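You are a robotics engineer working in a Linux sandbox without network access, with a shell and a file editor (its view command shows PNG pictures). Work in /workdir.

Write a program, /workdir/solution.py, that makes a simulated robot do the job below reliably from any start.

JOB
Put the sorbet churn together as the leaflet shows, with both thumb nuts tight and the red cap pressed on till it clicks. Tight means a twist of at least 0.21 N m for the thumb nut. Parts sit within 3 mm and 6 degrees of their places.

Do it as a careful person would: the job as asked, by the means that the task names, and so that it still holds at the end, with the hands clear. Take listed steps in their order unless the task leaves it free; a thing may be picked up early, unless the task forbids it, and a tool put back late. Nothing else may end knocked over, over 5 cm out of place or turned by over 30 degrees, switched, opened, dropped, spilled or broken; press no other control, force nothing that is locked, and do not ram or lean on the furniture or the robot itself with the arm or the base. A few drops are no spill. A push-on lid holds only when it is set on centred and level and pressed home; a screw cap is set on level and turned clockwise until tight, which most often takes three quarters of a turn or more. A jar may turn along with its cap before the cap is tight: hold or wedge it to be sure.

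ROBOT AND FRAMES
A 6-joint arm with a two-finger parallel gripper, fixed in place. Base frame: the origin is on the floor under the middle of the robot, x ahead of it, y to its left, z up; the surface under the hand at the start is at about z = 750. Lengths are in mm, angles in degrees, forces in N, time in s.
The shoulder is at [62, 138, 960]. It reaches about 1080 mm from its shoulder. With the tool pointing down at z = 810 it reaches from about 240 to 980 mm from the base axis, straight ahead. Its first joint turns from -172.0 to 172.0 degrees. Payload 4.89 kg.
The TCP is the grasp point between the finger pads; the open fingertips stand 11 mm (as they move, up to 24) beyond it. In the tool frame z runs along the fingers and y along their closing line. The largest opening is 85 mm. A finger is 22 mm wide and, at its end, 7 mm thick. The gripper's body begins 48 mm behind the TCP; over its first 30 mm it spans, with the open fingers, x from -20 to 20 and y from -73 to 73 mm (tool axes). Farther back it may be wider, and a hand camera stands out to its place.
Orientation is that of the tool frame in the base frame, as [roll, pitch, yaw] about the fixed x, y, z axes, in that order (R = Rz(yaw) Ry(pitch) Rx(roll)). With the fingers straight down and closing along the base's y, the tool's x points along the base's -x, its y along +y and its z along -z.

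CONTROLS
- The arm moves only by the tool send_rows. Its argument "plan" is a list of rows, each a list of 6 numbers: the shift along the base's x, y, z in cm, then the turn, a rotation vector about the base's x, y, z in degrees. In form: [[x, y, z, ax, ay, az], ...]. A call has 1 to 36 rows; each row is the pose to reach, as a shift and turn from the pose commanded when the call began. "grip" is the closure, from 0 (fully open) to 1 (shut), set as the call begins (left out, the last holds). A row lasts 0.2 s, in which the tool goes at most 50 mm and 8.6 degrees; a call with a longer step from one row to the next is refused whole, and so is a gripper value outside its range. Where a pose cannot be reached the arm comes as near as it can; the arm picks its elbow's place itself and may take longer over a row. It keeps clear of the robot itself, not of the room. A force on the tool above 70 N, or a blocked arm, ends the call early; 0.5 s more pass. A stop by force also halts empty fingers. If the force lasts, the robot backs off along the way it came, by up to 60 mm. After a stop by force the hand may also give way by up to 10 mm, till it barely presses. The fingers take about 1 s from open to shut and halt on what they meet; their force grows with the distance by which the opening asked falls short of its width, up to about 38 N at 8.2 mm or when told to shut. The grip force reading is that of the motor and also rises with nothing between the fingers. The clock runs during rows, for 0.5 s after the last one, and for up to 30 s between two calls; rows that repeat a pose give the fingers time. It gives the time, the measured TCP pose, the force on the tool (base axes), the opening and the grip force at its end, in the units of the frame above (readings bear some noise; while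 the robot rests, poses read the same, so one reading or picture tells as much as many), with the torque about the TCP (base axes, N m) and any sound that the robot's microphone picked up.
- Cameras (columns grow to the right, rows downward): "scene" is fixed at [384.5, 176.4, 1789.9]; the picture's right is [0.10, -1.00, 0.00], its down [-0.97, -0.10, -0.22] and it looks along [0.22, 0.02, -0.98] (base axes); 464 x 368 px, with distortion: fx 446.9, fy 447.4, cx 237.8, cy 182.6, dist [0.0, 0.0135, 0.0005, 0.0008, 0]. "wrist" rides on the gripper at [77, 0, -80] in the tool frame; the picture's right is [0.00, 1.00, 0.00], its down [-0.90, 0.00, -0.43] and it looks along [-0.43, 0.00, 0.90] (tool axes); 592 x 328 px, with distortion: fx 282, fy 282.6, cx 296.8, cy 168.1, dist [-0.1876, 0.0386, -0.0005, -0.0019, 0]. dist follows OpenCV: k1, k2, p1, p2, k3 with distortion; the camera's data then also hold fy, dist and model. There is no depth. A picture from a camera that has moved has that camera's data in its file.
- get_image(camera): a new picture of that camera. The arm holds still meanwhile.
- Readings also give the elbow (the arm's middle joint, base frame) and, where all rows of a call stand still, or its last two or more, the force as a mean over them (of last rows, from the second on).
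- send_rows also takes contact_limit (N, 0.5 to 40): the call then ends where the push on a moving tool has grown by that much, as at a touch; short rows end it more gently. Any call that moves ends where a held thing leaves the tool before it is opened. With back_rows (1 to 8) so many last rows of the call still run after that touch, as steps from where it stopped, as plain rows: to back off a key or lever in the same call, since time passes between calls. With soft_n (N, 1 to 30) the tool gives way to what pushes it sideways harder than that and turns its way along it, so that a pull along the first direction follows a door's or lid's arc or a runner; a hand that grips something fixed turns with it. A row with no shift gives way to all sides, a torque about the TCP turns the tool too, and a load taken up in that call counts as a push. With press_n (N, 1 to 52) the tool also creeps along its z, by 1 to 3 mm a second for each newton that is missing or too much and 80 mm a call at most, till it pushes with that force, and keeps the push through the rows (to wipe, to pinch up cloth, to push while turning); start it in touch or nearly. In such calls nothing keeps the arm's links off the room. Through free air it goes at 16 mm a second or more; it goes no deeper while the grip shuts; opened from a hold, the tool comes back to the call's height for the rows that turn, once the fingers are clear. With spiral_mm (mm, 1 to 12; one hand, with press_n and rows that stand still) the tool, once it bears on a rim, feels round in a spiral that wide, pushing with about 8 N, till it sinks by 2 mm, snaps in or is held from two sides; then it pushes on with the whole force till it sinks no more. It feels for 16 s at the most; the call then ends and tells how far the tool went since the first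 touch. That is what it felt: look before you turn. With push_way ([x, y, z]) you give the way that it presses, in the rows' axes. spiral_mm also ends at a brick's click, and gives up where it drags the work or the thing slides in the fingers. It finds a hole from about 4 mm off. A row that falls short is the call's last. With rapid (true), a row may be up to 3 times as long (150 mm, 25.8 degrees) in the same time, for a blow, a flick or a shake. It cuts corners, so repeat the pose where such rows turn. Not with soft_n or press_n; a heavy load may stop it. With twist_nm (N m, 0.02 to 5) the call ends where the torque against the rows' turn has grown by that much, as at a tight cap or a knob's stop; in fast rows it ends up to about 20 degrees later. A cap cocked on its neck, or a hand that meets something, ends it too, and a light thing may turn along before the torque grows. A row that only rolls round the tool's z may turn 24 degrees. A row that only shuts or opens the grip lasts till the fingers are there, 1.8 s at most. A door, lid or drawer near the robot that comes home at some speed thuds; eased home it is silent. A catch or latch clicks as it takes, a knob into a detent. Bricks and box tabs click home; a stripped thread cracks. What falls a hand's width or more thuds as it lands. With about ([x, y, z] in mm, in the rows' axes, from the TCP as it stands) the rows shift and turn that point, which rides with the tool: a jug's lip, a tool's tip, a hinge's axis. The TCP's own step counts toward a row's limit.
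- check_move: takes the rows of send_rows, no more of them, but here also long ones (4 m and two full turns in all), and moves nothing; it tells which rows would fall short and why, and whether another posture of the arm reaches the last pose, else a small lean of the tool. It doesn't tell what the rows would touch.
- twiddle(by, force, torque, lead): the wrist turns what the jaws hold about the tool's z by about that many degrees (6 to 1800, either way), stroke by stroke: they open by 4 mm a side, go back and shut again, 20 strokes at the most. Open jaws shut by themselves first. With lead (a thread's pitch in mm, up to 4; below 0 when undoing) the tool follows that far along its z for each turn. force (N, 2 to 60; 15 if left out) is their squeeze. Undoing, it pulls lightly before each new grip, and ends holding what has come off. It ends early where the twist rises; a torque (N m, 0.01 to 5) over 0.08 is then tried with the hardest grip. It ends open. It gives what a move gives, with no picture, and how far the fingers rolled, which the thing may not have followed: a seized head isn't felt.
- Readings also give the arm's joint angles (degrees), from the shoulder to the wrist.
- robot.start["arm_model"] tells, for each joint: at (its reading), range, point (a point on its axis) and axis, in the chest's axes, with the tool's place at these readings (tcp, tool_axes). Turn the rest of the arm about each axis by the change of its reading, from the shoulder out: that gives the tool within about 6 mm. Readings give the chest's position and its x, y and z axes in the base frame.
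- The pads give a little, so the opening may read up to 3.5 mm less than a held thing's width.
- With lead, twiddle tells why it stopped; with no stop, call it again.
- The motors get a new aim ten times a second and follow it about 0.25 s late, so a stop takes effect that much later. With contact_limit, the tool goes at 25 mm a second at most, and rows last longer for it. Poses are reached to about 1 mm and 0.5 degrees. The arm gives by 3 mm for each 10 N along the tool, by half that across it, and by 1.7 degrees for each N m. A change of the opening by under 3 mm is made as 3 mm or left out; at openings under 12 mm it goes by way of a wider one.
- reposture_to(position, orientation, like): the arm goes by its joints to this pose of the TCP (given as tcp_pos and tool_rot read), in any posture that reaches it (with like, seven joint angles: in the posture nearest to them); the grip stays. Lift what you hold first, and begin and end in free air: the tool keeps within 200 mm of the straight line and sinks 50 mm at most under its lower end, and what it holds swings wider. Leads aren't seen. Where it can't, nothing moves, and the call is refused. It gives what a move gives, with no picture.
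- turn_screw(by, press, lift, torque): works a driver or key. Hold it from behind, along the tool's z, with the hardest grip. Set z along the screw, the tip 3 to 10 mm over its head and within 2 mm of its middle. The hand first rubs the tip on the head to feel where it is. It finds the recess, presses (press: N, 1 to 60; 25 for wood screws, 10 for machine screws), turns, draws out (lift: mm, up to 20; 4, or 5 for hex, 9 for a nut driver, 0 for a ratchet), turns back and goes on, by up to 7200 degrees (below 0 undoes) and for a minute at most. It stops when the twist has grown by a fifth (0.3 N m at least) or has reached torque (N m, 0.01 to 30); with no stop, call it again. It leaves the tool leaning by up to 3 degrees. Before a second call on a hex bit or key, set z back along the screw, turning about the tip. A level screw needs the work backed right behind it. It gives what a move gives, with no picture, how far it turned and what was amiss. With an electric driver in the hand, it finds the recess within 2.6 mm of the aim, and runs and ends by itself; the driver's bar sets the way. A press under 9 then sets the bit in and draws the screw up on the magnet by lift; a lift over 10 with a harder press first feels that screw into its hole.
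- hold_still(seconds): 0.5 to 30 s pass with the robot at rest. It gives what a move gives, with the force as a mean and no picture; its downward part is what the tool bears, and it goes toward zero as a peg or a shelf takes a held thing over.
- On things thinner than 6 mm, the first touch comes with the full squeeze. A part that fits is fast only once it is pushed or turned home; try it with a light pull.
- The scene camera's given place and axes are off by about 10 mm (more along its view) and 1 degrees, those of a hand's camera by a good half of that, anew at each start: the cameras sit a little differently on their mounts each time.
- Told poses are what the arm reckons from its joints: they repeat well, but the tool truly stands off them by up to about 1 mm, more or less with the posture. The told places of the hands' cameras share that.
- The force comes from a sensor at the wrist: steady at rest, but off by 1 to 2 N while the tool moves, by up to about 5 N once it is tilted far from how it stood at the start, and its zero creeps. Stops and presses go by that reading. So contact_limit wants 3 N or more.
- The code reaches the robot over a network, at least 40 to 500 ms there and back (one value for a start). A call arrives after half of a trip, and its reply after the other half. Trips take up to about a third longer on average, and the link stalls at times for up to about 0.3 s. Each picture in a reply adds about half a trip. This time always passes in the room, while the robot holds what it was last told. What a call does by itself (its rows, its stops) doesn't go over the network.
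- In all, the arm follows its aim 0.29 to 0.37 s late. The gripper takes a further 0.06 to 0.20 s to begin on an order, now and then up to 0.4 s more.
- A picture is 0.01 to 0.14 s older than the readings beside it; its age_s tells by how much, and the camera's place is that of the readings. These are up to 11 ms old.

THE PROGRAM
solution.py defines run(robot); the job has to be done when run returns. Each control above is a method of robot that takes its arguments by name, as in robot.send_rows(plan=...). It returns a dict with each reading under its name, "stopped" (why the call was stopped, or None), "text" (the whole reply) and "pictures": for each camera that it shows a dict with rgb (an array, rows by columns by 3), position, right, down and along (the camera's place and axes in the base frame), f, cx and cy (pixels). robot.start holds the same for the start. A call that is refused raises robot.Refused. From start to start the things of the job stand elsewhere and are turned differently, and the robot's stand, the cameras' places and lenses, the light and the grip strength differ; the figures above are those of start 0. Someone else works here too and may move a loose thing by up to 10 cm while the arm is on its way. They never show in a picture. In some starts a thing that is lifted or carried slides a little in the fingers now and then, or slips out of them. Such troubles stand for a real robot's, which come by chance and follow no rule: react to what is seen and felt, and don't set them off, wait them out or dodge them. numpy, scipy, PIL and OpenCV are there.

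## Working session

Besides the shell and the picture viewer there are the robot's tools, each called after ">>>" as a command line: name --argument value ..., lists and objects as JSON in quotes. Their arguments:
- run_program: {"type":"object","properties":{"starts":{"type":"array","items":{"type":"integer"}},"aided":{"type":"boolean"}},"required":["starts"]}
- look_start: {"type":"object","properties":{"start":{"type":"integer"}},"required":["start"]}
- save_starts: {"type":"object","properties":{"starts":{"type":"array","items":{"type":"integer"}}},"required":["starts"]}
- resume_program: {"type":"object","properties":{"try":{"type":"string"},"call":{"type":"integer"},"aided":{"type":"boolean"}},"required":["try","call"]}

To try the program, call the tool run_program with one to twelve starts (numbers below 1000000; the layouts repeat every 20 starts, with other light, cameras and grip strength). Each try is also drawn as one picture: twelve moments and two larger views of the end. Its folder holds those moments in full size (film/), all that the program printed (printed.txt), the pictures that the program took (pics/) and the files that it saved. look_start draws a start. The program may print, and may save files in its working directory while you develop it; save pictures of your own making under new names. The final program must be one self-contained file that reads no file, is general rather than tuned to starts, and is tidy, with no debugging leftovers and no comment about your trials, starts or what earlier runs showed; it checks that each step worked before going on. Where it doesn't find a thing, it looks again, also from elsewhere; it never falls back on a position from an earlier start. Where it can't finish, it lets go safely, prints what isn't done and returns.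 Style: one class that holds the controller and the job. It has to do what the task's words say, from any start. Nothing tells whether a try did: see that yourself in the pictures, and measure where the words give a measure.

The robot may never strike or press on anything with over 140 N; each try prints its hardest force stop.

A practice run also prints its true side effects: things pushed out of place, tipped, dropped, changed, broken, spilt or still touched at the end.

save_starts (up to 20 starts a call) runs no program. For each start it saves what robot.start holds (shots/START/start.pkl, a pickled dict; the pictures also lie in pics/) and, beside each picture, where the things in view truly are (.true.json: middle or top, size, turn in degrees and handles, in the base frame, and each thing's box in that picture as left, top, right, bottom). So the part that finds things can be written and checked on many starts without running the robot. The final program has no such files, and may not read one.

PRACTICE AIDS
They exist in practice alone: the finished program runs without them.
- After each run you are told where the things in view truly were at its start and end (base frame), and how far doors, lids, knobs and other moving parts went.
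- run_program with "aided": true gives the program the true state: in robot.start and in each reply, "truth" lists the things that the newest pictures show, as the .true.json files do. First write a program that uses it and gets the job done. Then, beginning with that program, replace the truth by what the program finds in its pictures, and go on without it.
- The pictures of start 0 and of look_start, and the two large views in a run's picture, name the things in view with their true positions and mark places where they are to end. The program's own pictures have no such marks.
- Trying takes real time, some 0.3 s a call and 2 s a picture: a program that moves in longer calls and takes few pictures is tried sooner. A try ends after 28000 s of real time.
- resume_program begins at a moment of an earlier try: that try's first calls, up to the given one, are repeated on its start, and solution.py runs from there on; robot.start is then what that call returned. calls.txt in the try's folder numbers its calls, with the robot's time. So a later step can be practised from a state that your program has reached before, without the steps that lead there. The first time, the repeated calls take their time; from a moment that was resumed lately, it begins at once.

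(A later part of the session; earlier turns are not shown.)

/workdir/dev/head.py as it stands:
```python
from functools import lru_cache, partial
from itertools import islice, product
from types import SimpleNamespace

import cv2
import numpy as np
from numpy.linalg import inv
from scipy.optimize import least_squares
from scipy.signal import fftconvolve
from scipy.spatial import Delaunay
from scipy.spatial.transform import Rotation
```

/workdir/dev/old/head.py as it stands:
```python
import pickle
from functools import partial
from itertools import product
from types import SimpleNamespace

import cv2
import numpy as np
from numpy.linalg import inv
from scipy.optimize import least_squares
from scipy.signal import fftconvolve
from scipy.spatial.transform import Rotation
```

```bash
cd /workdir/dev; ./lg 013_start10 '== screw' 'nut is fitted' 330 | grep -v '^#[0-9]* [0-9]*r' ; ./lg 013_start10 'cap height' 'cap is fitted' 250; grep -A1 -B1 'is fitted' ../runs/013_start10/log.txt | grep ^fit;  ./lg 013_start16 '== pick canister' 'canister height' 170 | grep -v '20r\[0,0,-2'
```

```text
== screw
#183 twiddle {'by': 720, 'force': 20, 'torque': 0.3, 'lead': 1.0} p=809.2,257.7,924.6 r=178.8,0,-178.6 F=-0.2,-0.5,-0.4 T=0.08,-0.03,0.03 w=42.0 fingers rolled: 720.0 | strokes: 6
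#184 twiddle {'by': 720, 'force': 20, 'torque': 0.3, 'lead': 1.0} p=809.3,257.7,921.8 r=178.4,0.2,-178.9 F=1.0,-0.4,-0.4 T=0.06,0.14,0.03 w=42.0 fingers rolled: 720.0 | strokes: 6
#185 twiddle {'by': 720, 'force': 20, 'torque': 0.3, 'lead': 1.0} p=808.7,258.1,919.9 r=178.1,0,-178.1 F=0.0,-0.7,-0.5 T=0.10,-0.01,0.03 w=42.0 fingers rolled: 720.0 | strokes: 6
== let_go
fit90 nut v[191] 808.7 258.6 890.7 0.0 0.0 18.2 d=-0.3,-0.3,-0.3,0,0,0.7 s=0.55
>> The nut is fitted.
== screw
#217 twiddle {'by': 720, 'force': 20, 'torque': 0.3, 'lead': 1.0} p=641.0,205.9,923.4 r=-179.1,0.3,-176.7 F=0.2,-0.8,-0.8 T=0.11,0.01,0.02 w=42.0 fingers rolled: 720.0 | strokes: 6
#218 twiddle {'by': 720, 'force': 20, 'torque': 0.3, 'lead': 1.0} p=640.9,206.2,921.2 r=-178.6,0.4,-176.6 F=0.6,-1.1,-0.6 T=0.15,0.05,0.03 w=42.0 fingers rolled: 720.0 | strokes: 6
#219 twiddle {'by': 720, 'force': 20, 'torque': 0.3, 'lead': 1.0} p=641.4,206.0,919.4 r=-178.7,0.4,-176.1 F=-0.5,-0.9,-0.3 T=0.10,-0.09,0.01 w=42.0 fingers rolled: 720.0 | strokes: 6
== let_go
fit97 nut v[225] 640.7 205.7 891.1 0.0 0.0 49.1 d=-0.9,0.3,-0.5,0,0,0.6 s=0.52
>> The nut is fitted.
>> cap height 2.7 [ 0.3  0.1  2.7 -0.1  0.1  0. ]
#273 4r[0,0,-2.0]  p=725.0,232.2,939.7 r=-179.8,-0.1,-132.6 F=0.7,-0.2,4.1 T=0.03,0.11,0.01 w=18.0
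#274 4r[0,0,-2.0]  p=725.2,232.2,939.5 r=-179.7,0,-132.6 F=0.3,-0.5,8.1 T=0.09,0.15,0.02 w=18.0
#275 4r[0,0,-2.0]  p=725.0,232.5,938.5 r=-179.8,0,-132.6 F=-1.0,-0.2,10.4 T=0.12,0.10,0.02 w=18.0 heard: snap
#276 4r[0,0,-2.0]  p=725.1,232.6,938.4 r=-179.7,0,-132.6 F=-1.3,-0.7,14.1 T=0.09,0.14,0.02 w=18.0
#277 4r[0,0,-2.0]  p=725.3,232.5,937.1 r=-179.7,0.1,-132.6 F=-1.3,-0.3,15.6 T=0.04,0.10,0.01 w=18.0
#278 4r[0,0,-2.0]  p=725.1,232.4,935.9 r=-179.6,0.2,-132.6 F=0.3,0.2,15.6 T=0.06,0.12,0.01 w=18.0
#279 4r[0,0,-2.0]  p=725.5,232.4,934.1 r=-179.6,0.2,-132.6 F=0.2,0.4,16.9 T=0.02,0.20,0.02 w=18.0
#280 4r[0,0,-2.0]  p=725.5,232.3,934.0 r=-179.6,0.2,-132.6 F=-0.2,0.1,19.8 T=0.07,0.19,0.02 w=18.0
#281 6r[0,0,9.0]  p=725.1,232.2,934.1 r=-179.7,0.1,-132.6 F=2.1,0.5,3.9 T=0.06,0.05,0.03 w=18.0
== let_go
#282 2r[0,0,0] {'grip': 0.63} p=725.2,232.2,934.1 r=-179.7,0.1,-132.6 F=1.0,-0.2,0.2 T=0.00,0.12,0.03 w=32.0
#284 9r[-0.1,0.2,45.0]  p=725.0,232.2,977.3 r=-179.7,0.1,-132.6 F=0.5,0.1,-0.9 T=-0.04,0.04,0.01 w=32.0
#285 2r[0,0,0] {'grip': 0.0} p=725.0,232.2,977.2 r=-179.7,0.1,-132.6 F=0.6,0.2,-0.8 T=-0.06,0.07,0.01 w=85.2
fit121 cap v[287] 725.9 233.0 908.4 0.0 0.0 62.7 d=0.9,1.1,1.4,0,0,0.0 s=0.59
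>> The cap is fitted.
fit60 canister v[67] 725.1 232.0 764.2 0.0 0.0 -14.3 d=-0.1,-0.2,-0.1,0.0,0.0,0.0 s=0.86
fit67 dasher v[104] 724.8 231.7 767.6 0.0 0.0 17.1 d=-0.7,-0.3,-0.5,0.0,0.0,0.4 s=0.50
fit74 lid v[133] 724.4 231.6 857.8 0.0 0.0 -27.6 d=-0.1,0.3,0.7,0.0,0.0,0.0 s=0.79
fit83 bridge v[162] 724.8 231.0 874.8 0.0 0.0 -163.4 d=-0.0,-0.1,0.1,0.0,0.0,0.1 s=0.80
fit90 nut v[191] 808.7 258.6 890.7 0.0 0.0 18.2 d=-0.3,-0.3,-0.3,0.0,0.0,0.7 s=0.55
fit97 nut v[225] 640.7 205.7 891.1 0.0 0.0 49.1 d=-0.9,0.3,-0.5,0.0,0.0,0.6 s=0.52
fit114 large gear v[252] 724.2 232.1 891.4 0.0 0.0 107.6 d=-0.1,0.0,0.1,0.0,0.0,-0.2 s=0.73
fit121 cap v[287] 725.9 233.0 908.4 0.0 0.0 62.7 d=0.9,1.1,1.4,0.0,0.0,0.0 s=0.59
fit132 small gear v[316] 682.1 218.8 890.9 0.0 0.0 105.0 d=-0.1,-0.1,0.2,0.0,0.0,-0.8 s=0.54
fit139 crank v[345] 682.0 218.6 928.7 0.0 0.0 -164.6 d=-0.3,-0.3,0.4,0.0,0.0,0.5 s=0.62
== pick canister
#29 2r[0,0,0] {'grip': 0.0} p=648.4,14.7,820.0 r=-179.9,0,61.4 F=0.4,-0.2,0.1 T=0.02,0.08,0.00 w=85.2
#31 19r[228.9,391.8,141.4,14.0,-5.6,13.6]  p=877.5,407.0,961.2 r=180.0,-15.0,75.0 F=-0.3,-0.1,0.1 T=0.00,-0.04,-0.03 w=85.2
fit54 canister v[32] 885.9 437.7 750.0 0.0 0.0 0.0 d=0,-0.1,0,0,0,0.0 s=0.92
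#33 4r[4.0,14.9,-58.0]  p=881.9,421.0,903.3 r=179.9,-15.0,75.1 F=0.0,-0.4,0.5 T=0.03,0.03,-0.01 w=85.2
fit55 canister v[32, 34] 885.9 437.8 750.0 0.0 0.0 0.0 d=-0.1,0.1,0,0,0,0.0 s=0.95
#35 3r[0.9,3.8,-14.5]  p=882.9,425.2,888.5 r=179.9,-15.0,75.1 F=0.0,0,0.5 T=-0.03,0.03,-0.02 w=85.2
#37 3r[-0.2,0,0.2]  p=882.8,425.1,888.7 r=179.9,-15.0,75.1 F=0.3,-0.2,0.1 T=0.03,0.05,-0.02 w=85.2
#38 16r[3.0,11.3,-43.5] cl6 p=885.4,436.7,845.6 r=179.9,-15.0,75.1 F=-0.1,0,0.4 T=-0.04,0.02,-0.02 w=85.2
#39 2r[0,0,0] {'grip': 0.18} p=885.5,436.7,845.8 r=179.9,-15.0,75.1 F=0.1,-0.1,0.6 T=-0.04,0.02,-0.02 w=79.9
fit56 whole v[41] 885.7 438.1 840.9 -0.0 0.0 -105.0 d=-0.1,0.1,0,0,0,0.0 s=0.86
#42 6r[0,0,20.0]  p=885.3,437.1,865.4 r=179.9,-15.0,75.1 F=-0.1,0.1,-2.2 T=-0.02,0.01,-0.03 w=79.7
#43 20r[-111.8,-161.1,155.2,0.1,-0.1,107.6]  p=773.5,276.0,1020.6 r=179.7,-15.1,-177.6 F=0.7,-0.2,-2.1 T=0.02,0.07,-0.04 w=79.7
fit57 whole v[44] 719.3 273.1 750.0 0.0 0.0 92.4 d=0.2,0,0,0,0,-0.1 s=0.81
fit58 pail v[44] 719.3 273.1 750.0 0.0 0.0 92.4 d=0.0,0,0,0,0,-0.0 s=0.81
#45 4r[-52.9,-2.4,-5.0,0,0,-0.1]  p=720.5,273.3,1015.4 r=179.7,-15.1,-177.6 F=1.0,-0.1,-2.2 T=0.02,0.13,-0.04 w=79.7
fit59 whole v[46] 719.0 273.3 1010.5 0.1 0.1 2.4 d=-0.2,0,0,0,0,0.0 s=0.25
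#47 2r[0.2,0,-7.0]  p=720.5,273.2,1008.3 r=179.7,-15.1,-177.6 F=0.9,0,-2.0 T=0.01,0.10,-0.02 w=79.7
== insert
#54 9r[0,0,-9.6] cl4 p=720.6,273.0,864.9 r=179.8,-15.1,-177.6 F=0.7,0.1,-2.5 T=-0.08,0.02,-0.01 w=79.7 STOP4 changed by as much as was asked; the commanded pose now lies 
>> canister height 5.6 [-0.3 -0.   5.6  0.1  0.1 -0.1]
```

View /workdir/runs/013_start10/film.png

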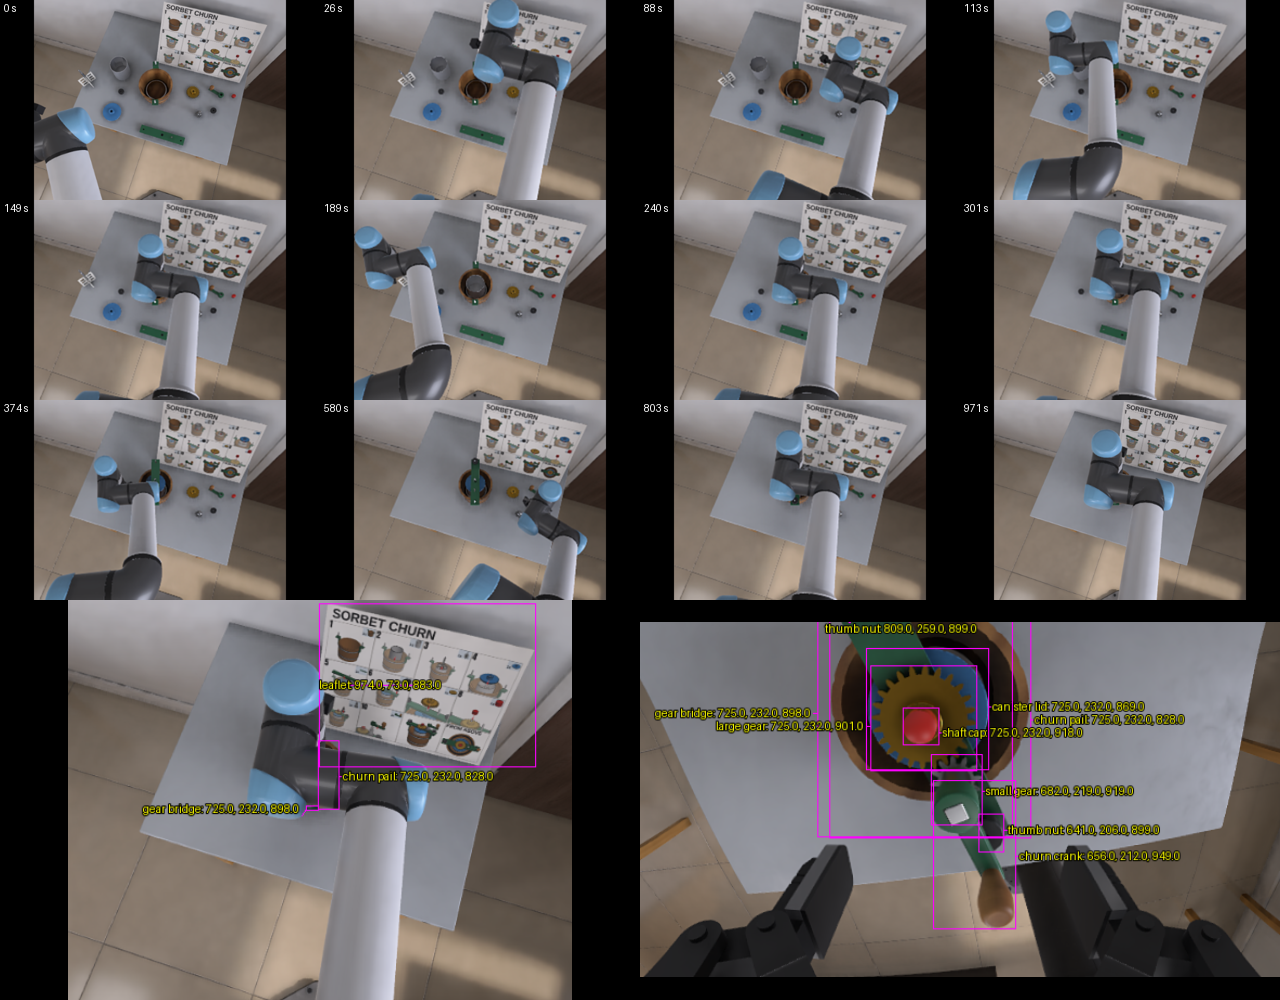

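```bash
cd /workdir/dev && wc -l *.py && cat build.sh && cat job.py
```

```text
   38 arm2.py
   37 base.py
   44 bundle.py
  181 detect.py
   11 head.py
  437 job.py
   82 k.py
   79 kin.py
   32 lib.py
  165 models.py
   10 mont.py
   18 ov.py
  107 plan.py
   15 t1.py
   11 t2.py
   18 t3.py
   22 t4.py
   21 t5.py
   33 t6.py
   11 t7.py
    6 t8.py
   50 tail.py
   58 tri.py
  177 vision.py
   12 x1.py
   30 x2.py
 1705 total
#!/bin/bash
cd /workdir/dev
{ cat head.py; for f in kin models vision detect plan job; do echo; echo; cat $f.py; done; [ "$1" = final ] || { cat tail.py; [ -n "$1" ] && cat $1; }; } > ../solution.py
python3 -m py_compile ../solution.py && wc -l ../solution.py
def handling(width, floor, seat, entry, aside, yaws=range(0, 360, 15), spots=(0,), lean=15, wiggle=0.0, mistaken=()):
    """How a part is handled.

    It is gripped where it is width wide, with no finger lower than floor, at one of the spots along its x
    and with the tool at one of the yaws, leaning by lean at most. In the churn its foot comes to the height
    seat, and first meets something at the height entry. With the hand shifted by aside, the camera sees past
    it. wiggle is how far it is turned when feeling for its place; mistaken lists turns that look much the same.
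    """
    return SimpleNamespace(width=width, floor=floor, seat=seat, entry=entry, aside=aside, yaws=yaws, spots=spots,
                           lean=lean, wiggle=wiggle, mistaken=mistaken, opening=min(width + 14, 85))


HANDLING = {
    "canister": handling(80, 80, 13.5, 160, (-55, 0), lean=45),
    "dasher": handling(10, 103, 16.5, 160, (-55, 0), lean=45),
    "lid": handling(25.5, 11.5, 106.5, 168, (-55, 0)),
    "bridge": handling(36, 4, 124, 168, (-50, 38), (0, 180), (0, -40, -60, 70, -80, 85), lean=0, wiggle=0.5, mistaken=(180,)),
    "nut": handling(28, 4, 140, 157, (-35, 0), range(15, 360, 30), lean=0),
    "large gear": handling(23.6, 9.5, 140, 168, (-45, 0), np.arange(11.25, 360, 22.5), wiggle=5, mistaken=range(15, 90, 15)),
    "cap": handling(17.7, 2.5, 160, 168, (-30, 0)),
    "small gear": handling(18.5, 14, 140, 170, (-35, 0), np.arange(22.5, 360, 45), wiggle=7, mistaken=(30, 60)),
    "crank": handling(24.8, 2, 176, 196, (-35, 0), (0, 180, 25, -25, 155, -155), wiggle=4),
}
SURVEY = [(470, -60, 0), (480, 250, 0), (440, 560, 10), (640, 520, 30), (730, 330, 90), (700, 200, 0), (760, 150, -90),
          (700, -60, 0)]


class Trouble(Exception):
    """A step did not work out."""


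class Lost(Trouble):
    """A thing is not where it was thought to be."""


def tool_pose(reading):
    pose = shift(*reading["tcp_pos"])
    pose[:3, :3] = Rotation.from_euler("xyz", reading["tool_rot"], degrees=True).as_matrix()
    return pose


def backed(tool, way):
    return tool @ shift(z=-way)


def grasp_pose(spec, spot, yaw, tilt):
    """The tool's pose in the frame of the part that it grips."""
    height = spec.floor + 8 * np.cos(np.radians(tilt)) + 11 * abs(np.sin(np.radians(tilt)))
    return backed(shift(spot, 0, height) @ turn("z", yaw) @ turn("y", tilt) @ DOWN, fingertip(spec.width) - 8)


class Churn:
    def __init__(self, robot):
        self.robot, self.reading = robot, robot.start
        self.aim = tool_pose(robot.start)
        self.mount = self.told_mount = inv(self.aim) @ camera_pose(robot.start["pictures"]["wrist"])
        self.things, self.built = [], []
        self.held = self.in_hand = self.work_area = None

    # Moving

    @property
    def tool(self):
        return tool_pose(self.reading)

    @property
    def opening(self):
        return float(np.clip(round(self.reading["grip_width"]), 0, 85))

    def others(self, *left_out):
        """The things that stand about, as (kind, pose)."""
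        return [(thing.kind, thing.pose) for thing in self.things if all(thing is not one for one in (self.held, *left_out))]

    def load(self):
        balls = hand_balls(self.opening)
        return np.vstack([balls, carried(self.in_hand, part_balls(MODELS[self.held.kind]))]) if self.held else balls

    def send(self, poses, **options):
        """Moves through the poses and tells whether it came to the end."""
        for first in range(0, len(poses), 20):
            chunk = poses[first:first + 20]
            rows = [(between(self.aim, pose) * (0.1, 0.1, 0.1, 1, 1, 1)).tolist() for pose in chunk]
            self.reading = self.robot.send_rows(plan=rows, **options)
            if self.reading["stopped"]:
                self.aim = self.tool
                return False
            self.aim = chunk[-1]
        return True

    def glide(self, goal, step=20.0, **options):
        return self.send(straight(self.aim, goal, step) + [goal], **options)

    def travel(self, goal):
        poses = route(self.aim, goal, self.load(), self.others())
        if poses is None:
            raise Trouble("there is no clear way")
        if not self.send(poses + [goal] * 2):
            raise Trouble(f"the arm was stopped: {self.reading['stopped']}")

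    def set_opening(self, opening):
        self.send([self.aim] * 2, grip=float(np.clip(1 - opening / 85, 0, 1)))
        self.send([self.aim] * 2)

    def home_in(self, goal, within=0.25):
        """Goes to a nearby pose in free air. Each move ends a little off, so it comes again till it is close."""
        self.glide(goal, 10)
        for attempt in range(10):
            error = between(self.tool, goal)
            if np.linalg.norm(error[:2]) < within + 0.03 * attempt and np.abs(error[3:]).max() < 0.35:
                break
            aim = moved(self.aim, error / (attempt + 2))
            self.send([moved(aim, np.array([2.5 * np.cos(2.4 * attempt), 2.5 * np.sin(2.4 * attempt), 1, 0, 0, 0])), aim, aim])

    # Seeing

    def look(self):
        picture = self.robot.get_image(camera="wrist")["pictures"]["wrist"]
        tool = camera_pose(picture) @ inv(self.told_mount)
        tool[:3, 3] = self.reading["tcp_pos"]
        view = make_view(picture, tool, self.opening)
        if self.held:
            view.hand += [placed(solid, self.in_hand) for solid in MODELS[self.held.kind].solids]
        return view

    def survey(self):
        views = []
        for x, y, yaw in SURVEY:
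            self.travel(shift(x, y, TABLE_Z + 295) @ turn("z", yaw) @ DOWN)
            views.append(self.look())
        return views

    def find(self, kind, views, others, least_share=0.28):
        """The pose of the best match for a part on the table, or None."""
        part = MODELS[kind]
        matches = [settle_pose(part, pose, views, self.mount, others) for pose in candidates(part, views, self.mount, others, 3)]
        matches = [(share * colour, pose) for pose, share, colour in matches if share > least_share and colour > 0.3]
        return max(matches, key=lambda match: match[0])[1] if matches else None

    def take_stock(self):
        views = self.survey()
        pairs = feature_rays(views)
        self.mount = rough_mount(pairs, self.mount)
        found = [(kind, self.find(kind, views, (), 0)) for kind in ("pail", "bridge", "lid")]
        items = [(MODELS[kind], pose, (3, 3, 0, 0, 0, 2)) for kind, pose in found if pose is not None]
        for heights in ((-8, 0, 8), (0,)):
            fits = [fit(items, views, raised(self.mount, height), (), (4, 4, 4, 0.5, 0.5, 0.5)) for height in heights]
            poses, self.mount, _ = max(fits, key=lambda result: result[2].sum())
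            items = [(part, pose, spread) for (part, _, spread), pose in zip(items, poses)]
        leaflet = find_leaflet(pairs, views, self.mount)
        if leaflet is not None:
            self.things.append(SimpleNamespace(kind="leaflet", pose=leaflet))
        for kind in ("pail", "bridge", "lid", "large gear", "crank", "cap", "canister", "dasher", "nut", "nut", "small gear"):
            pose = self.find(kind, views, self.others())
            if pose is None:
                raise Trouble(f"the {kind} is not to be seen")
            self.things.append(SimpleNamespace(kind=kind, pose=pose))

    def fit_mount(self, things, views, spread):
        for _ in range(2):
            items = [(MODELS[thing.kind], thing.pose, (3, 3, 0, 0, 0, 2)) for thing in things]
            poses, self.mount, _ = fit(items, views, self.mount, self.others(), spread)
            for thing, pose in zip(things, poses):
                thing.pose = pose

    def calibrate(self):
        """Fits the camera's mount to close views of a flat part from several sides."""
        for thing in self.named("large gear") + self.named("lid"):
            x, y = thing.pose[:2, 3]
            stations = [shift(x, y, TABLE_Z + height) @ turn("z", np.degrees(np.arctan2(y, x)) + yaw) @ DOWN
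                        for height, yaw in ((150, -120), (150, 0), (150, 100), (70, 100), (70, 0), (70, -120))]
            stations = [station for station in stations if clearance(station, self.load(), self.others()) > 12]
            if len(stations) >= 5:
                views = []
                for station in stations:
                    self.travel(station)
                    views.append(self.look())
                if self.locate(thing, views):
                    return self.fit_mount([thing], views, (2, 2, 2, 0.4, 0.4, 0.4))

    def locate(self, thing, views, reach=5.0, swing=8.0):
        """Updates the pose of a thing that is about where it was, and tells whether it is."""
        part, others = MODELS[thing.kind], self.others(thing)
        pose, share, colour = settle_pose(part, thing.pose, views, self.mount, others, reach, swing)
        if share < 0.35 or colour < 0.2:
            return False
        turned = [refine(part, pose @ turn("z", yaw), (1, 1, 0, 0, 0, 1), views, self.mount, others)
                  for yaw in HANDLING[thing.kind].mistaken]
        thing.pose = max([(pose, share)] + turned, key=lambda match: match[1])[0]
        return True

    def locate_churn(self, views):
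        """Updates the poses of the pail and all that is fitted to it, and tells whether they were found."""
        pail = self.built[0].pose
        whole = combined([(MODELS[thing.kind], inv(pail) @ thing.pose) for thing in self.built])
        pose, share, _ = settle_pose(whole, pail, views, self.mount, self.others(*self.built), 4.0, 2.0)
        if share < 0.3:
            return False
        for thing in self.built:
            thing.pose = pose @ inv(pail) @ thing.pose
        return True

    def locate_held(self, view, spread):
        """Updates the pose of the part in the hand; the spread counts from the point between the pads."""
        bare = SimpleNamespace(**{**vars(view), "hand": fingers(self.opening)})
        grasp = inv(self.in_hand)
        pinch = shift(*apply(grasp, (0, 0, fingertip(self.opening) - 8))) @ turn("z", yaw_of(grasp @ DOWN))
        part = combined([(MODELS[self.held.kind], inv(pinch))])
        poses, _, shares = fit([(part, view.tool @ self.in_hand @ pinch, spread)], [bare], self.mount)
        self.in_hand = inv(view.tool) @ poses[0] @ inv(pinch)
        return shares[0]

    def look_again(self):
        """Surveys the table anew and finds what has been moved."""
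        views = self.survey()
        loose = [thing for thing in self.things if thing.kind in HANDLING and not self.is_built(thing)]
        moved_things = [thing for thing in loose if not self.locate(thing, views, 2.0, 2.0)]
        for thing in moved_things:
            pose = self.find(thing.kind, views, self.others(*moved_things))
            if pose is not None:
                thing.pose = pose

    def named(self, kind):
        return [thing for thing in self.things if thing.kind == kind]

    def is_built(self, thing):
        return any(thing is one for one in self.built)

    # Picking up

    def choose_grasp(self, thing, goals, freely=False):
        """The best grasp that also lets the part be put at one of the goals, or None."""
        spec, others = HANDLING[thing.kind], self.others(thing)
        hand, options = hand_balls(spec.opening), []
        for spot, yaw, tilt in product(spec.spots if freely else (0,), spec.yaws, (0, 15, -15, 30, -30, 45)):
            grasp = grasp_pose(spec, spot, yaw, tilt)
            tool = thing.pose @ grasp
            if (freely or abs(tilt) <= spec.lean) and joints_for(tool) is not None:
                room = min(clearance(backed(tool, way), hand, others) for way in (0, 30, 60, 120))
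                if room > 3 and gap(carried(tool, hand), [(thing.kind, thing.pose)]) > 0.5:
                    cost = 0.4 * abs(tilt) - 0.1 * tilt + abs(joints_for(tool)[5]) / 100 + abs(spot) / 20
                    options.append((cost - min(room, 14), grasp))
        for _, grasp in sorted(options, key=lambda option: option[0]):
            if any(self.room_to_put(thing, goal, grasp) > 1 for goal in goals):
                return grasp
        return None

    def room_to_put(self, thing, goal, grasp):
        """The hand's clearance while it brings a part down to the goal and lets go."""
        spec, tool = HANDLING[thing.kind], goal @ grasp
        return min(clearance(pose, hand_balls(spec.opening), self.others(thing))
                   for pose in (tool, backed(tool, 45), raised(tool, spec.entry - spec.seat + 15)))

    def pick(self, thing, goals, freely=False):
        """Picks a part up so that it can be put at one of the goals; tells whether there is such a grasp."""
        spec, views = HANDLING[thing.kind], []
        grasp = self.choose_grasp(thing, goals, freely)
        if grasp is None:
            return False
        self.set_opening(spec.opening)
        for way in (120, 60):
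            self.travel(backed(thing.pose @ grasp, way))
            views.append(self.look())
            before = thing.pose
            if not self.locate(thing, views):
                raise Lost(f"the {thing.kind} is not where it was")
            if np.linalg.norm(between(before, thing.pose)[3:]) > 8:
                grasp = self.choose_grasp(thing, goals, freely)
                if grasp is None:
                    return False
        self.travel(backed(thing.pose @ grasp, 45))
        self.home_in(backed(thing.pose @ grasp, 45), 0.4)
        if not self.glide(self.aim @ shift(z=45), 3, contact_limit=6):
            self.glide(backed(self.aim, 40), 6)
            raise Lost(f"the fingers met something by the {thing.kind}")
        self.set_opening(spec.width - 10)
        if abs(self.reading["grip_width"] - spec.width) > 3:
            self.let_go(spec.opening)
            raise Lost(f"the fingers missed the {thing.kind}")
        self.held, self.in_hand = thing, inv(self.tool) @ thing.pose
        self.in_hand[1, 3] = inv(grasp)[1, 3]
        self.locate_held(self.look(), (1, 0.3, 0, 0, 0, 3 if MODELS[thing.kind].symmetry else 0))
        self.glide(raised(self.aim, 20), 5)
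        return True

    def let_go(self, opening):
        if self.held:
            pose = self.tool @ self.in_hand
            self.held.pose = shift(*pose[:3, 3]) @ turn("z", yaw_of(pose))
        self.set_opening(opening)
        self.held = None
        self.glide(backed(self.aim, 45), 6)

    def free_spots(self, thing):
        """Places among the things' first ones where a part can stand and be gripped with ease, nearest first."""
        spec, others = HANDLING[thing.kind], self.others(thing)
        balls, hand, grasp = part_balls(MODELS[thing.kind]), hand_balls(spec.opening), grasp_pose(spec, 0, spec.yaws[0], 0)
        grid = np.mgrid[450:850:25, -200:700:25].reshape(2, -1).T
        for x, y in sorted(grid, key=lambda spot: np.linalg.norm(spot - thing.pose[:2, 3])):
            for yaw in (0, 30, -30, 60, -60, 90):
                spot = shift(x, y, TABLE_Z) @ turn("z", yaw_of(thing.pose) + yaw)
                if (self.work_area.find_simplex(apply(spot, balls[:, :3])[:, :2]).min() >= 0 and gap(carried(spot, balls), others) > 16
                        and max(clearance(spot @ turn("z", half) @ grasp, hand, others) for half in (0, 180)) > 12):
                    yield spot

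    def set_down(self, spots):
        """Puts the held part on the table at the first of the spots that the hand has room for."""
        spot = next((spot for spot in spots if self.room_to_put(self.held, spot, inv(self.in_hand)) > 3), None)
        if spot is None:
            raise Trouble(f"there is no room to put the {self.held.kind} down")
        thing = self.held
        self.travel(raised(spot, 20) @ inv(self.in_hand))
        self.glide(raised(self.aim, -24), 1.2, contact_limit=4)
        self.let_go(HANDLING[thing.kind].opening)
        thing.pose[2, 3] = TABLE_Z

    def relocate(self, thing):
        """Moves a part that cannot be gripped properly where it stands to a better place."""
        spots = list(islice(self.free_spots(thing), 30))
        if not self.pick(thing, spots, freely=True):
            raise Trouble(f"the {thing.kind} cannot be gripped where it stands")
        self.set_down(spots)

    # Fitting

    def seat_of(self, kind, guide, x):
        """Where a part belongs: at x along the guide, which is a part of the churn."""
        seat = guide.pose @ shift(x)
        seat[2, 3] = TABLE_Z + HANDLING[kind].seat
        if kind == "small gear":
            seat = seat @ turn("z", -2 * wrap(yaw_of(self.named("large gear")[0].pose) - yaw_of(seat), 15))
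        return seat

    def fit_part(self, thing, guide, x=0.0):
        for _ in range(4):
            try:
                return self.try_part(thing, guide, x)
            except Lost as lost:
                print(f"Looking again: {lost}.")
                self.look_again()
        raise Trouble(f"the {thing.kind} is not fitted")

    def try_part(self, thing, guide, x):
        spec, seat = HANDLING[thing.kind], self.seat_of(thing.kind, guide, x)
        yaws = range(0, 360, {"bridge": 180, "crank": 90}.get(thing.kind, MODELS[thing.kind].symmetry or 15))
        goals = [seat @ turn("z", yaw) for yaw in yaws]
        if not self.pick(thing, goals):
            self.relocate(thing)
            if not self.pick(thing, goals):
                raise Lost(f"the {thing.kind} is hard to get at")
        grasp = inv(self.in_hand)

        def merit(yaw):
            goal = seat @ turn("z", yaw)
            room = self.room_to_put(thing, goal, grasp)
            outward = thing.kind == "crank" and abs(wrap(yaw_of(goal) - yaw_of(self.named("bridge")[0].pose))) < 46
            return min(room, 8) + 8 * outward - abs(joints_for(goal @ grasp)[5]) / 100 if room > 0.5 else -np.inf

        yaw = max(yaws, key=merit)
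        above = spec.entry - spec.seat
        overs = [raised(seat, above + 15) @ turn("z", yaw + extra) @ grasp
                 for extra in ((90, -90, 60, -60) if thing.kind == "bridge" else (0, 45, -45, 90, -90, 135, -135))]
        stations = [shift(*over[:2, :2] @ spec.aside) @ over for over in overs]
        self.travel(max(stations, key=lambda station: min(5, clearance(station, self.load(), self.others()))))
        views = [self.look()]
        if not self.locate_churn(views):
            raise Trouble("the pail is not where it was")
        guide.pose, _ = refine(MODELS[guide.kind], guide.pose, (0.7, 0.7, 0, 0, 0, 0.7), views, self.mount, self.others(guide))
        goal = self.seat_of(thing.kind, guide, x) @ turn("z", yaw)
        self.travel(raised(goal, above + 10) @ inv(self.in_hand))
        self.locate_held(self.look(), (0.3, 0.1, 0.3, 0.1, 0.3, 0.3 if MODELS[thing.kind].symmetry else 0))
        self.home_in(raised(goal, above + 3) @ inv(self.in_hand))
        self.insert(goal, {"nut": 13, "cap": 6}.get(thing.kind, 0))
        if thing.kind == "nut":
            self.screw()
        if thing.kind == "cap":
            self.press_home()
        self.let_go(spec.opening)
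        self.built.append(thing)
        self.set_opening(85)
        thing.pose, share = refine(MODELS[thing.kind], thing.pose, (1, 1, 1, 0, 0, 2), [self.look()], self.mount, self.others(thing))
        print(f"The {thing.kind} is fitted.")

    def height_over(self, goal):
        return (self.tool @ self.in_hand)[2, 3] - goal[2, 3]

    def insert(self, goal, short_by):
        """Lowers the held part to the goal, and feels round for the way in wherever it bears too early."""
        level, middle, misses = np.inf, self.aim, 0
        while misses < 25:
            self.glide(raised(self.aim, -self.height_over(goal) - 4), 1.2, contact_limit=4)
            height = self.height_over(goal)
            print(self.held.kind, "height", round(height, 1), np.round(between(goal, self.tool @ self.in_hand), 1))
            if height < short_by + 2.5:
                return
            if height < level - 2:
                level, middle, misses = height, self.tool, 0
            misses += 1
            radius, bearing = 0.4 * np.sqrt(misses), 2.4 * misses
            six = np.array([radius * np.cos(bearing), radius * np.sin(bearing), 2, 0, 0, HANDLING[self.held.kind].wiggle * np.sin(1.9 * misses)])
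            self.send([raised(self.aim, 2)] * 2 + [moved(middle @ self.in_hand, six) @ inv(self.in_hand)] * 2)
        raise Trouble(f"the {self.held.kind} does not go home")

    def screw(self):
        for _ in range(3):
            self.reading = self.robot.twiddle(by=720, force=20, torque=0.3, lead=1.0)
            self.aim = self.tool

    def press_home(self):
        for _ in range(8):
            self.glide(raised(self.aim, -2), 1.0)
            if self.reading["ft_force"][2] > 32:
                break
        self.glide(raised(self.aim, 9), 2.0)

    def run(self):
        try:
            self.take_stock()
            self.work_area = Delaunay(np.vstack([apply(pose, MODELS[kind].solids[0].corners)[:, :2] for kind, pose in self.others()]))
            self.calibrate()
            self.built = self.named("pail")
            one = {thing.kind: thing for thing in self.things}
            self.fit_part(one["canister"], one["pail"])
            self.fit_part(one["dasher"], one["pail"])
            self.fit_part(one["lid"], one["dasher"])
            self.fit_part(one["bridge"], one["pail"])
            for nut, x in zip(self.named("nut"), (STUD_X, -STUD_X)):
                self.fit_part(nut, one["pail"], x)
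            self.fit_part(one["large gear"], one["dasher"])
            self.fit_part(one["cap"], one["dasher"])
            self.fit_part(one["small gear"], one["bridge"], PIN_X)
            self.fit_part(one["crank"], one["small gear"])
        except Trouble as trouble:
            print(f"Not done: {trouble}.")


def run(robot):
    Churn(robot).run()
```

```bash
cd /workdir/dev && cat head.py kin.py models.py
```

```text
from functools import lru_cache, partial
from itertools import islice, product
from types import SimpleNamespace

import cv2
import numpy as np
from numpy.linalg import inv
from scipy.optimize import least_squares
from scipy.signal import fftconvolve
from scipy.spatial import Delaunay
from scipy.spatial.transform import Rotation
def turn(axis, degrees):
    """The pose of a turn about the x, y or z axis."""
    pose = np.eye(4)
    i, j = {"x": (1, 2), "y": (2, 0), "z": (0, 1)}[axis]
    c, s = np.cos(np.radians(degrees)), np.sin(np.radians(degrees))
    pose[i, i], pose[i, j], pose[j, i], pose[j, j] = c, -s, s, c
    return pose


def shift(x=0.0, y=0.0, z=0.0):
    pose = np.eye(4)
    pose[:3, 3] = x, y, z
    return pose


def nudge(six):
    """The pose of a shift (mm) and a rotation vector (degrees)."""
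    pose = shift(*six[:3])
    pose[:3, :3] = Rotation.from_rotvec(six[3:], degrees=True).as_matrix()
    return pose


def between(start, end):
    """The shift and rotation vector, in the base's axes, that lead from one pose to another."""
    spin = Rotation.from_matrix(end[:3, :3] @ start[:3, :3].T).as_rotvec(degrees=True)
    return np.r_[end[:3, 3] - start[:3, 3], spin]


def moved(pose, six):
    """A pose after a shift and a turn about its own origin, both in the base's axes."""
    result = shift(*(pose[:3, 3] + six[:3]))
    result[:3, :3] = nudge(six)[:3, :3] @ pose[:3, :3]
    return result


def apply(pose, points):
    return np.asarray(points, float) @ pose[:3, :3].T + pose[:3, 3]


def yaw_of(pose):
    return np.degrees(np.arctan2(pose[1, 0], pose[0, 0]))


def wrap(degrees, period=360.0):
    return (degrees + period / 2) % period - period / 2


DOWN = turn("y", 180)
ROOT = shift(60, 0, 960)
UPPER_ARM, FOREARM, WRIST, SIDE, HAND = 425.0, 392.0, 100.0, 134.0, 242.1
JOINT_RANGE = np.array([[-160, 160], [-60, 105], [16, 150], [-55, 260], [15, 165], [-168, 168]])


def links(joints):
    """The frames of shoulder, elbow, first wrist joint, second wrist joint and tool."""
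    shoulder = ROOT @ turn("z", joints[0]) @ turn("y", joints[1])
    elbow = shoulder @ shift(z=UPPER_ARM) @ turn("y", joints[2])
    pitch = elbow @ shift(z=FOREARM) @ turn("y", -joints[3])
    roll = pitch @ shift(WRIST, SIDE) @ turn("x", 90 - joints[4])
    return shoulder, elbow, pitch, roll, roll @ shift(z=-HAND) @ turn("z", -joints[5]) @ DOWN


def joints_for(tool, slack=0.0):
    """The joint angles of the elbow-up posture for a tool pose, or None out of reach."""
    x, y, z = apply(tool, (0, 0, -HAND)) - ROOT[:3, 3]
    radius = np.hypot(x, y)
    if radius < 2 * SIDE:
        return None
    pan = np.degrees(np.arctan2(y, x) - np.arcsin(SIDE / radius))
    m = turn("z", -pan) @ tool @ DOWN
    pitch, roll, spin = np.arctan2(m[0, 2], m[2, 2]), np.arcsin(-m[1, 2]), np.arctan2(m[1, 0], m[1, 1])
    out, up = np.sqrt(radius ** 2 - SIDE ** 2) - WRIST * np.cos(pitch), z + WRIST * np.sin(pitch)
    cosine = (out ** 2 + up ** 2 - UPPER_ARM ** 2 - FOREARM ** 2) / (2 * UPPER_ARM * FOREARM)
    if abs(cosine) > 1:
        return None
    bend = np.arccos(cosine)
    lean = np.arctan2(out, up) - np.arctan2(FOREARM * np.sin(bend), UPPER_ARM + FOREARM * cosine)
    joints = np.r_[pan, np.degrees([lean, bend, lean + bend - pitch, np.pi / 2 - roll, -spin])]
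    return joints if np.all((joints + slack > JOINT_RANGE[:, 0]) & (joints - slack < JOINT_RANGE[:, 1])) else None
def ring(radius, x=0.0, corners=32, phase=0.0):
    angles = np.radians(phase + np.arange(corners) * 360 / corners)
    return np.c_[x + radius * np.cos(angles), radius * np.sin(angles)]


def oblong(x0, x1, half_width):
    return np.array([[x0, -half_width], [x1, -half_width], [x1, half_width], [x0, half_width]], float)


def square(side):
    return oblong(-side / 2, side / 2, side / 2)


def teeth(count, flank, phase):
    """A gear's outline from its flank, given as (radius, half thickness) from root to tip."""
    tooth = [(r, -half, 0) for r, half in flank] + [(r, half, 0) for r, half in flank[::-1]]
    return np.vstack([apply(turn("z", phase + k * 360 / count), tooth)[:, :2] for k in range(count)])


def contour(outline, z, spacing=1.5):
    """Points on a level outline, as rows of place and direction."""
    sides = np.roll(outline, -1, axis=0) - outline
    lengths = np.linalg.norm(sides, axis=1)
    rows = []
    for start, side, length in zip(outline, sides, lengths):
        count = max(1, int(length / spacing))
        rows += [(*(start + side * (k + 0.5) / count), z, *side / length, 0) for k in range(count)]
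    return np.array(rows)


def circle(radius, z, x=0.0):
    corners = int(np.clip(4 * radius, 16, 96))
    return contour(ring(radius / np.cos(np.pi / corners), x, corners), z, np.inf)


def uprights(corners, z0, z1):
    """Points on upright edges, as rows of place and direction."""
    heights = np.linspace(z0, z1, int(np.clip((z1 - z0) / 1.5, 3, 30)) + 2)[1:-1]
    return np.array([(x, y, z, 0, 0, 1) for x, y in corners for z in heights], float)


def prism(outline, z0, z1):
    """A convex upright solid, with its corners and its faces (rows of outward normal and offset)."""
    sides = np.roll(outline, -1, axis=0) - outline
    normals = np.c_[sides[:, 1], -sides[:, 0]] / np.linalg.norm(sides, axis=1)[:, None]
    walls = np.c_[normals, np.zeros(len(outline)), np.sum(normals * outline, axis=1)]
    return SimpleNamespace(faces=np.vstack([walls, [0, 0, -1, -z0], [0, 0, 1, z1]]),
                           corners=np.array([(x, y, z) for x, y in outline for z in (z0, z1)], float))


def placed(solid, pose):
    normals = solid.faces[:, :3] @ pose[:3, :3].T
    return SimpleNamespace(faces=np.c_[normals, solid.faces[:, 3] + normals @ pose[:3, 3]], corners=apply(pose, solid.corners))


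def drum(radius, z0, z1, x=0.0):
    return prism(ring(radius, x, 20), z0, z1)


def tube(inner, outer, z0, z1):
    inside, outside = ring(inner, corners=10), ring(outer / np.cos(np.pi / 14), corners=10)
    return [prism(np.array([inside[k - 1], outside[k - 1], outside[k], inside[k]]), z0, z1) for k in range(10)]


def dots(colour, z, places):
    return colour, np.c_[places, np.full(len(places), z)]


def model(edges, solids, rods=(), colours=(), symmetry=0):
    """A part in its own frame, foot at the origin.

    edges are its sharp edges, rods (radius, z0, z1, x, y) the cylinders whose outlines depend on the
    view, solids what hides things, colours the points of known colour, and symmetry the least turn
    that leaves it looking the same (0 if it is round).
    """
    size = max(np.linalg.norm(solid.corners, axis=1).max() for solid in solids)
    return SimpleNamespace(edges=np.vstack(edges), solids=solids, rods=rods, colours=colours, symmetry=symmetry, size=size,
                           groups=[len(e) for e in edges])


def combined(members):
    """One model of upright parts that are given as (model, pose)."""
    return model([np.c_[apply(pose, part.edges[:, :3]), part.edges[:, 3:] @ pose[:3, :3].T] for part, pose in members],
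                 [placed(solid, pose) for part, pose in members for solid in part.solids],
                 [(radius, z0 + pose[2, 3], z1 + pose[2, 3], *apply(pose, (x, y, 0))[:2])
                  for part, pose in members for radius, z0, z1, x, y in part.rods],
                 [(colour, apply(pose, points)) for part, pose in members for colour, points in part.colours], 180)


STUD_X, PIN_X, HANDLE_X = 88.0, 44.0, 55.0
LEAFLET_SLANT = 0.715
LEAFLET_UP = np.array([LEAFLET_SLANT, 1, 0]) / np.hypot(LEAFLET_SLANT, 1)
BRACKETS = oblong(74.7, 100, 13), oblong(-100, -74.7, 13)
PADDLES = oblong(5, 36.1, 1.6), oblong(-36.1, -5, 1.6)
PADDLES += tuple(paddle @ turn("z", 90)[:2, :2] for paddle in PADDLES)
LARGE_TEETH = teeth(24, [(26.8, 2.05), (29.4, 1.75), (31.95, 0.7)], 0)
SMALL_TEETH = teeth(12, [(12.1, 1.7), (14.8, 1.7), (17.1, 0.6)], 15)

MODELS = {
    "pail": model(
        [circle(74.9, 105), circle(66.8, 105)] + [contour(b, 124) for b in BRACKETS],
        [drum(66, 0, 45), drum(71, 45, 80)] + tube(68, 74, 80, 105) + [prism(b, 120, 124) for b in BRACKETS]
        + [prism(oblong(x - 2, x + 2, 13), 72, 120) for x in (78, -78)] + [drum(3, 124, 157, x) for x in (STUD_X, -STUD_X)],
        [(3, 125, 155, x, 0) for x in (STUD_X, -STUD_X)],
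        [dots("wood", 105, ring(71)), dots("green", 124, np.vstack([ring(8, x, 8) for x in (STUD_X, -STUD_X)]))], 180),
    "canister": model(
        [circle(40, 100), circle(38.4, 100), circle(40, 2)], [drum(40, 0, 100)], [(40, 3, 97, 0, 0)],
        [dots("grey", 100, ring(30)), dots("grey", 50, ring(20))]),
    "dasher": model(
        [contour(p, 80) for p in PADDLES] + [uprights(np.vstack([p[np.hypot(*p.T) > 30] for p in PADDLES]), 0, 80),
                                             contour(square(6.5), 143, 0.8), uprights(square(6.6), 123, 143)],
        [prism(p, 0, 80) for p in PADDLES] + [drum(5, 0, 123), prism(square(6.6), 123, 143), drum(2.3, 143, 151)],
        [(5, 82, 122, 0, 0), (2.3, 143, 150, 0, 0)],
        [dots("grey", 80, ring(20)), dots("busy", 40, ring(18))], 90),
    "lid": model(
        [circle(43, 10), circle(13, 23.5), circle(5.7, 23.8)],
        [drum(37, 0, 7), drum(43, 7, 10), drum(13, 10, 23.6)], [(12.9, 11, 23, 0, 0)],
        [dots("blue", 10, np.vstack([ring(24), ring(38)]))]),
    "bridge": model(
        [contour(oblong(-103, 103, 18), 15.8, 3), contour(oblong(-103, 103, 18), 9, 6), circle(5.7, 16),
         circle(3.45, 16, STUD_X), circle(3.45, 16, -STUD_X)],
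        [prism(oblong(-103, 103, 18), 8.9, 15.9), drum(3.1, 16, 46, PIN_X)], [(3.1, 17, 42, PIN_X, 0)],
        [dots("green", 16, contour(oblong(-98, 98, 13), 16, 10)[:, :2])], 360),
    "nut": model(
        [contour(ring(14.05, corners=12), 15.3), contour(ring(13.9, corners=12), 5.5), circle(3.15, 15.8)],
        [drum(8, 0, 5.5), prism(ring(14, corners=12), 5.5, 15.4)], [(13.6, 6, 15, 0, 0)],
        [dots("black", 16, np.vstack([ring(7, corners=8), ring(11, corners=16)]))], 30),
    "large gear": model(
        [contour(LARGE_TEETH, 8), contour(LARGE_TEETH, 0.5), circle(12, 19.6), contour(square(7.5), 20, 0.6)],
        [drum(28, 0, 8), drum(12, 8, 19.7)], [(11.8, 9, 19, 0, 0)],
        [dots("brass", 8, np.vstack([ring(18), ring(24)]))], 90),
    "cap": model(
        [circle(9, 11.9), circle(8.75, 0.3)], [drum(8.9, 0, 12.2)], [(8.8, 1, 11, 0, 0)],
        [dots("red", 12, np.vstack([ring(3, corners=4), ring(6, corners=12)]))]),
    "small gear": model(
        [contour(SMALL_TEETH, 8), contour(SMALL_TEETH, 0.3), circle(10, 35.9), contour(square(9.75), 55.6, 0.8),
         uprights(square(9.8), 36, 55)],
        [drum(13.5, 0, 8), drum(10, 8, 36), prism(square(9.8), 36, 55.7)], [(9.9, 9, 35, 0, 0)],
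        [dots("busy", 8, ring(13, corners=12)), dots("grey", 36, ring(7, corners=12)), dots("busy", 36, ring(7))], 90),
    "crank": model(
        [circle(12.25, 16.5), circle(12.2, 0), contour(square(10.5), 17, 0.8), contour(oblong(8, 63.5, 7), 5.5),
         contour(oblong(8, 63.5, 6.8), 0.3)],
        [drum(12.3, 0, 16.6), prism(oblong(8, 63.5, 6.9), 0, 5.6), drum(7, 7, 24, HANDLE_X), drum(10, 24, 43, HANDLE_X)],
        [(12.15, 1, 15, 0, 0), (10, 30, 40, HANDLE_X, 0)],
        [dots("green", 16, ring(9.5, corners=12)), dots("green", 6, [(x, 0) for x in range(16, 40, 3)]),
         dots("wood", 42, ring(5, HANDLE_X, 10))], 360),
    "leaflet": model(
        [np.array([(LEAFLET_SLANT * y, y, z, *LEAFLET_UP) for y in range(10, 260, 6) for z in (-210, 210)]),
         np.array([(LEAFLET_SLANT * 2, 2, z, 0, 0, 1) for z in range(-205, 206, 10)])],
        [prism(np.array([[0.0, 0], [200, 0], [LEAFLET_SLANT * 265, 265]]), -210, 210)]),
}


def fingertip(opening):
    """How far the fingertips stand beyond the TCP."""
    return np.sqrt(57.1 ** 2 - (opening / 2 - 4.9) ** 2) - 32


def fingers(opening):
    """The solids of both fingers in the tool frame."""
    y, z = opening / 2, fingertip(opening)
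    boxes = [(11.5, y, y + 8, z - 38, z), (9, y + 7, y + 15, z - 45, z - 8), (18, y, y + 32, z - 62, z - 33),
             (20, 0, 73, -80, -48)]
    return [prism(side * np.array([[-half, y0], [half, y0], [half, y1], [-half, y1]]), z0, z1)
            for half, y0, y1, z0, z1 in boxes for side in (1, -1)]
```

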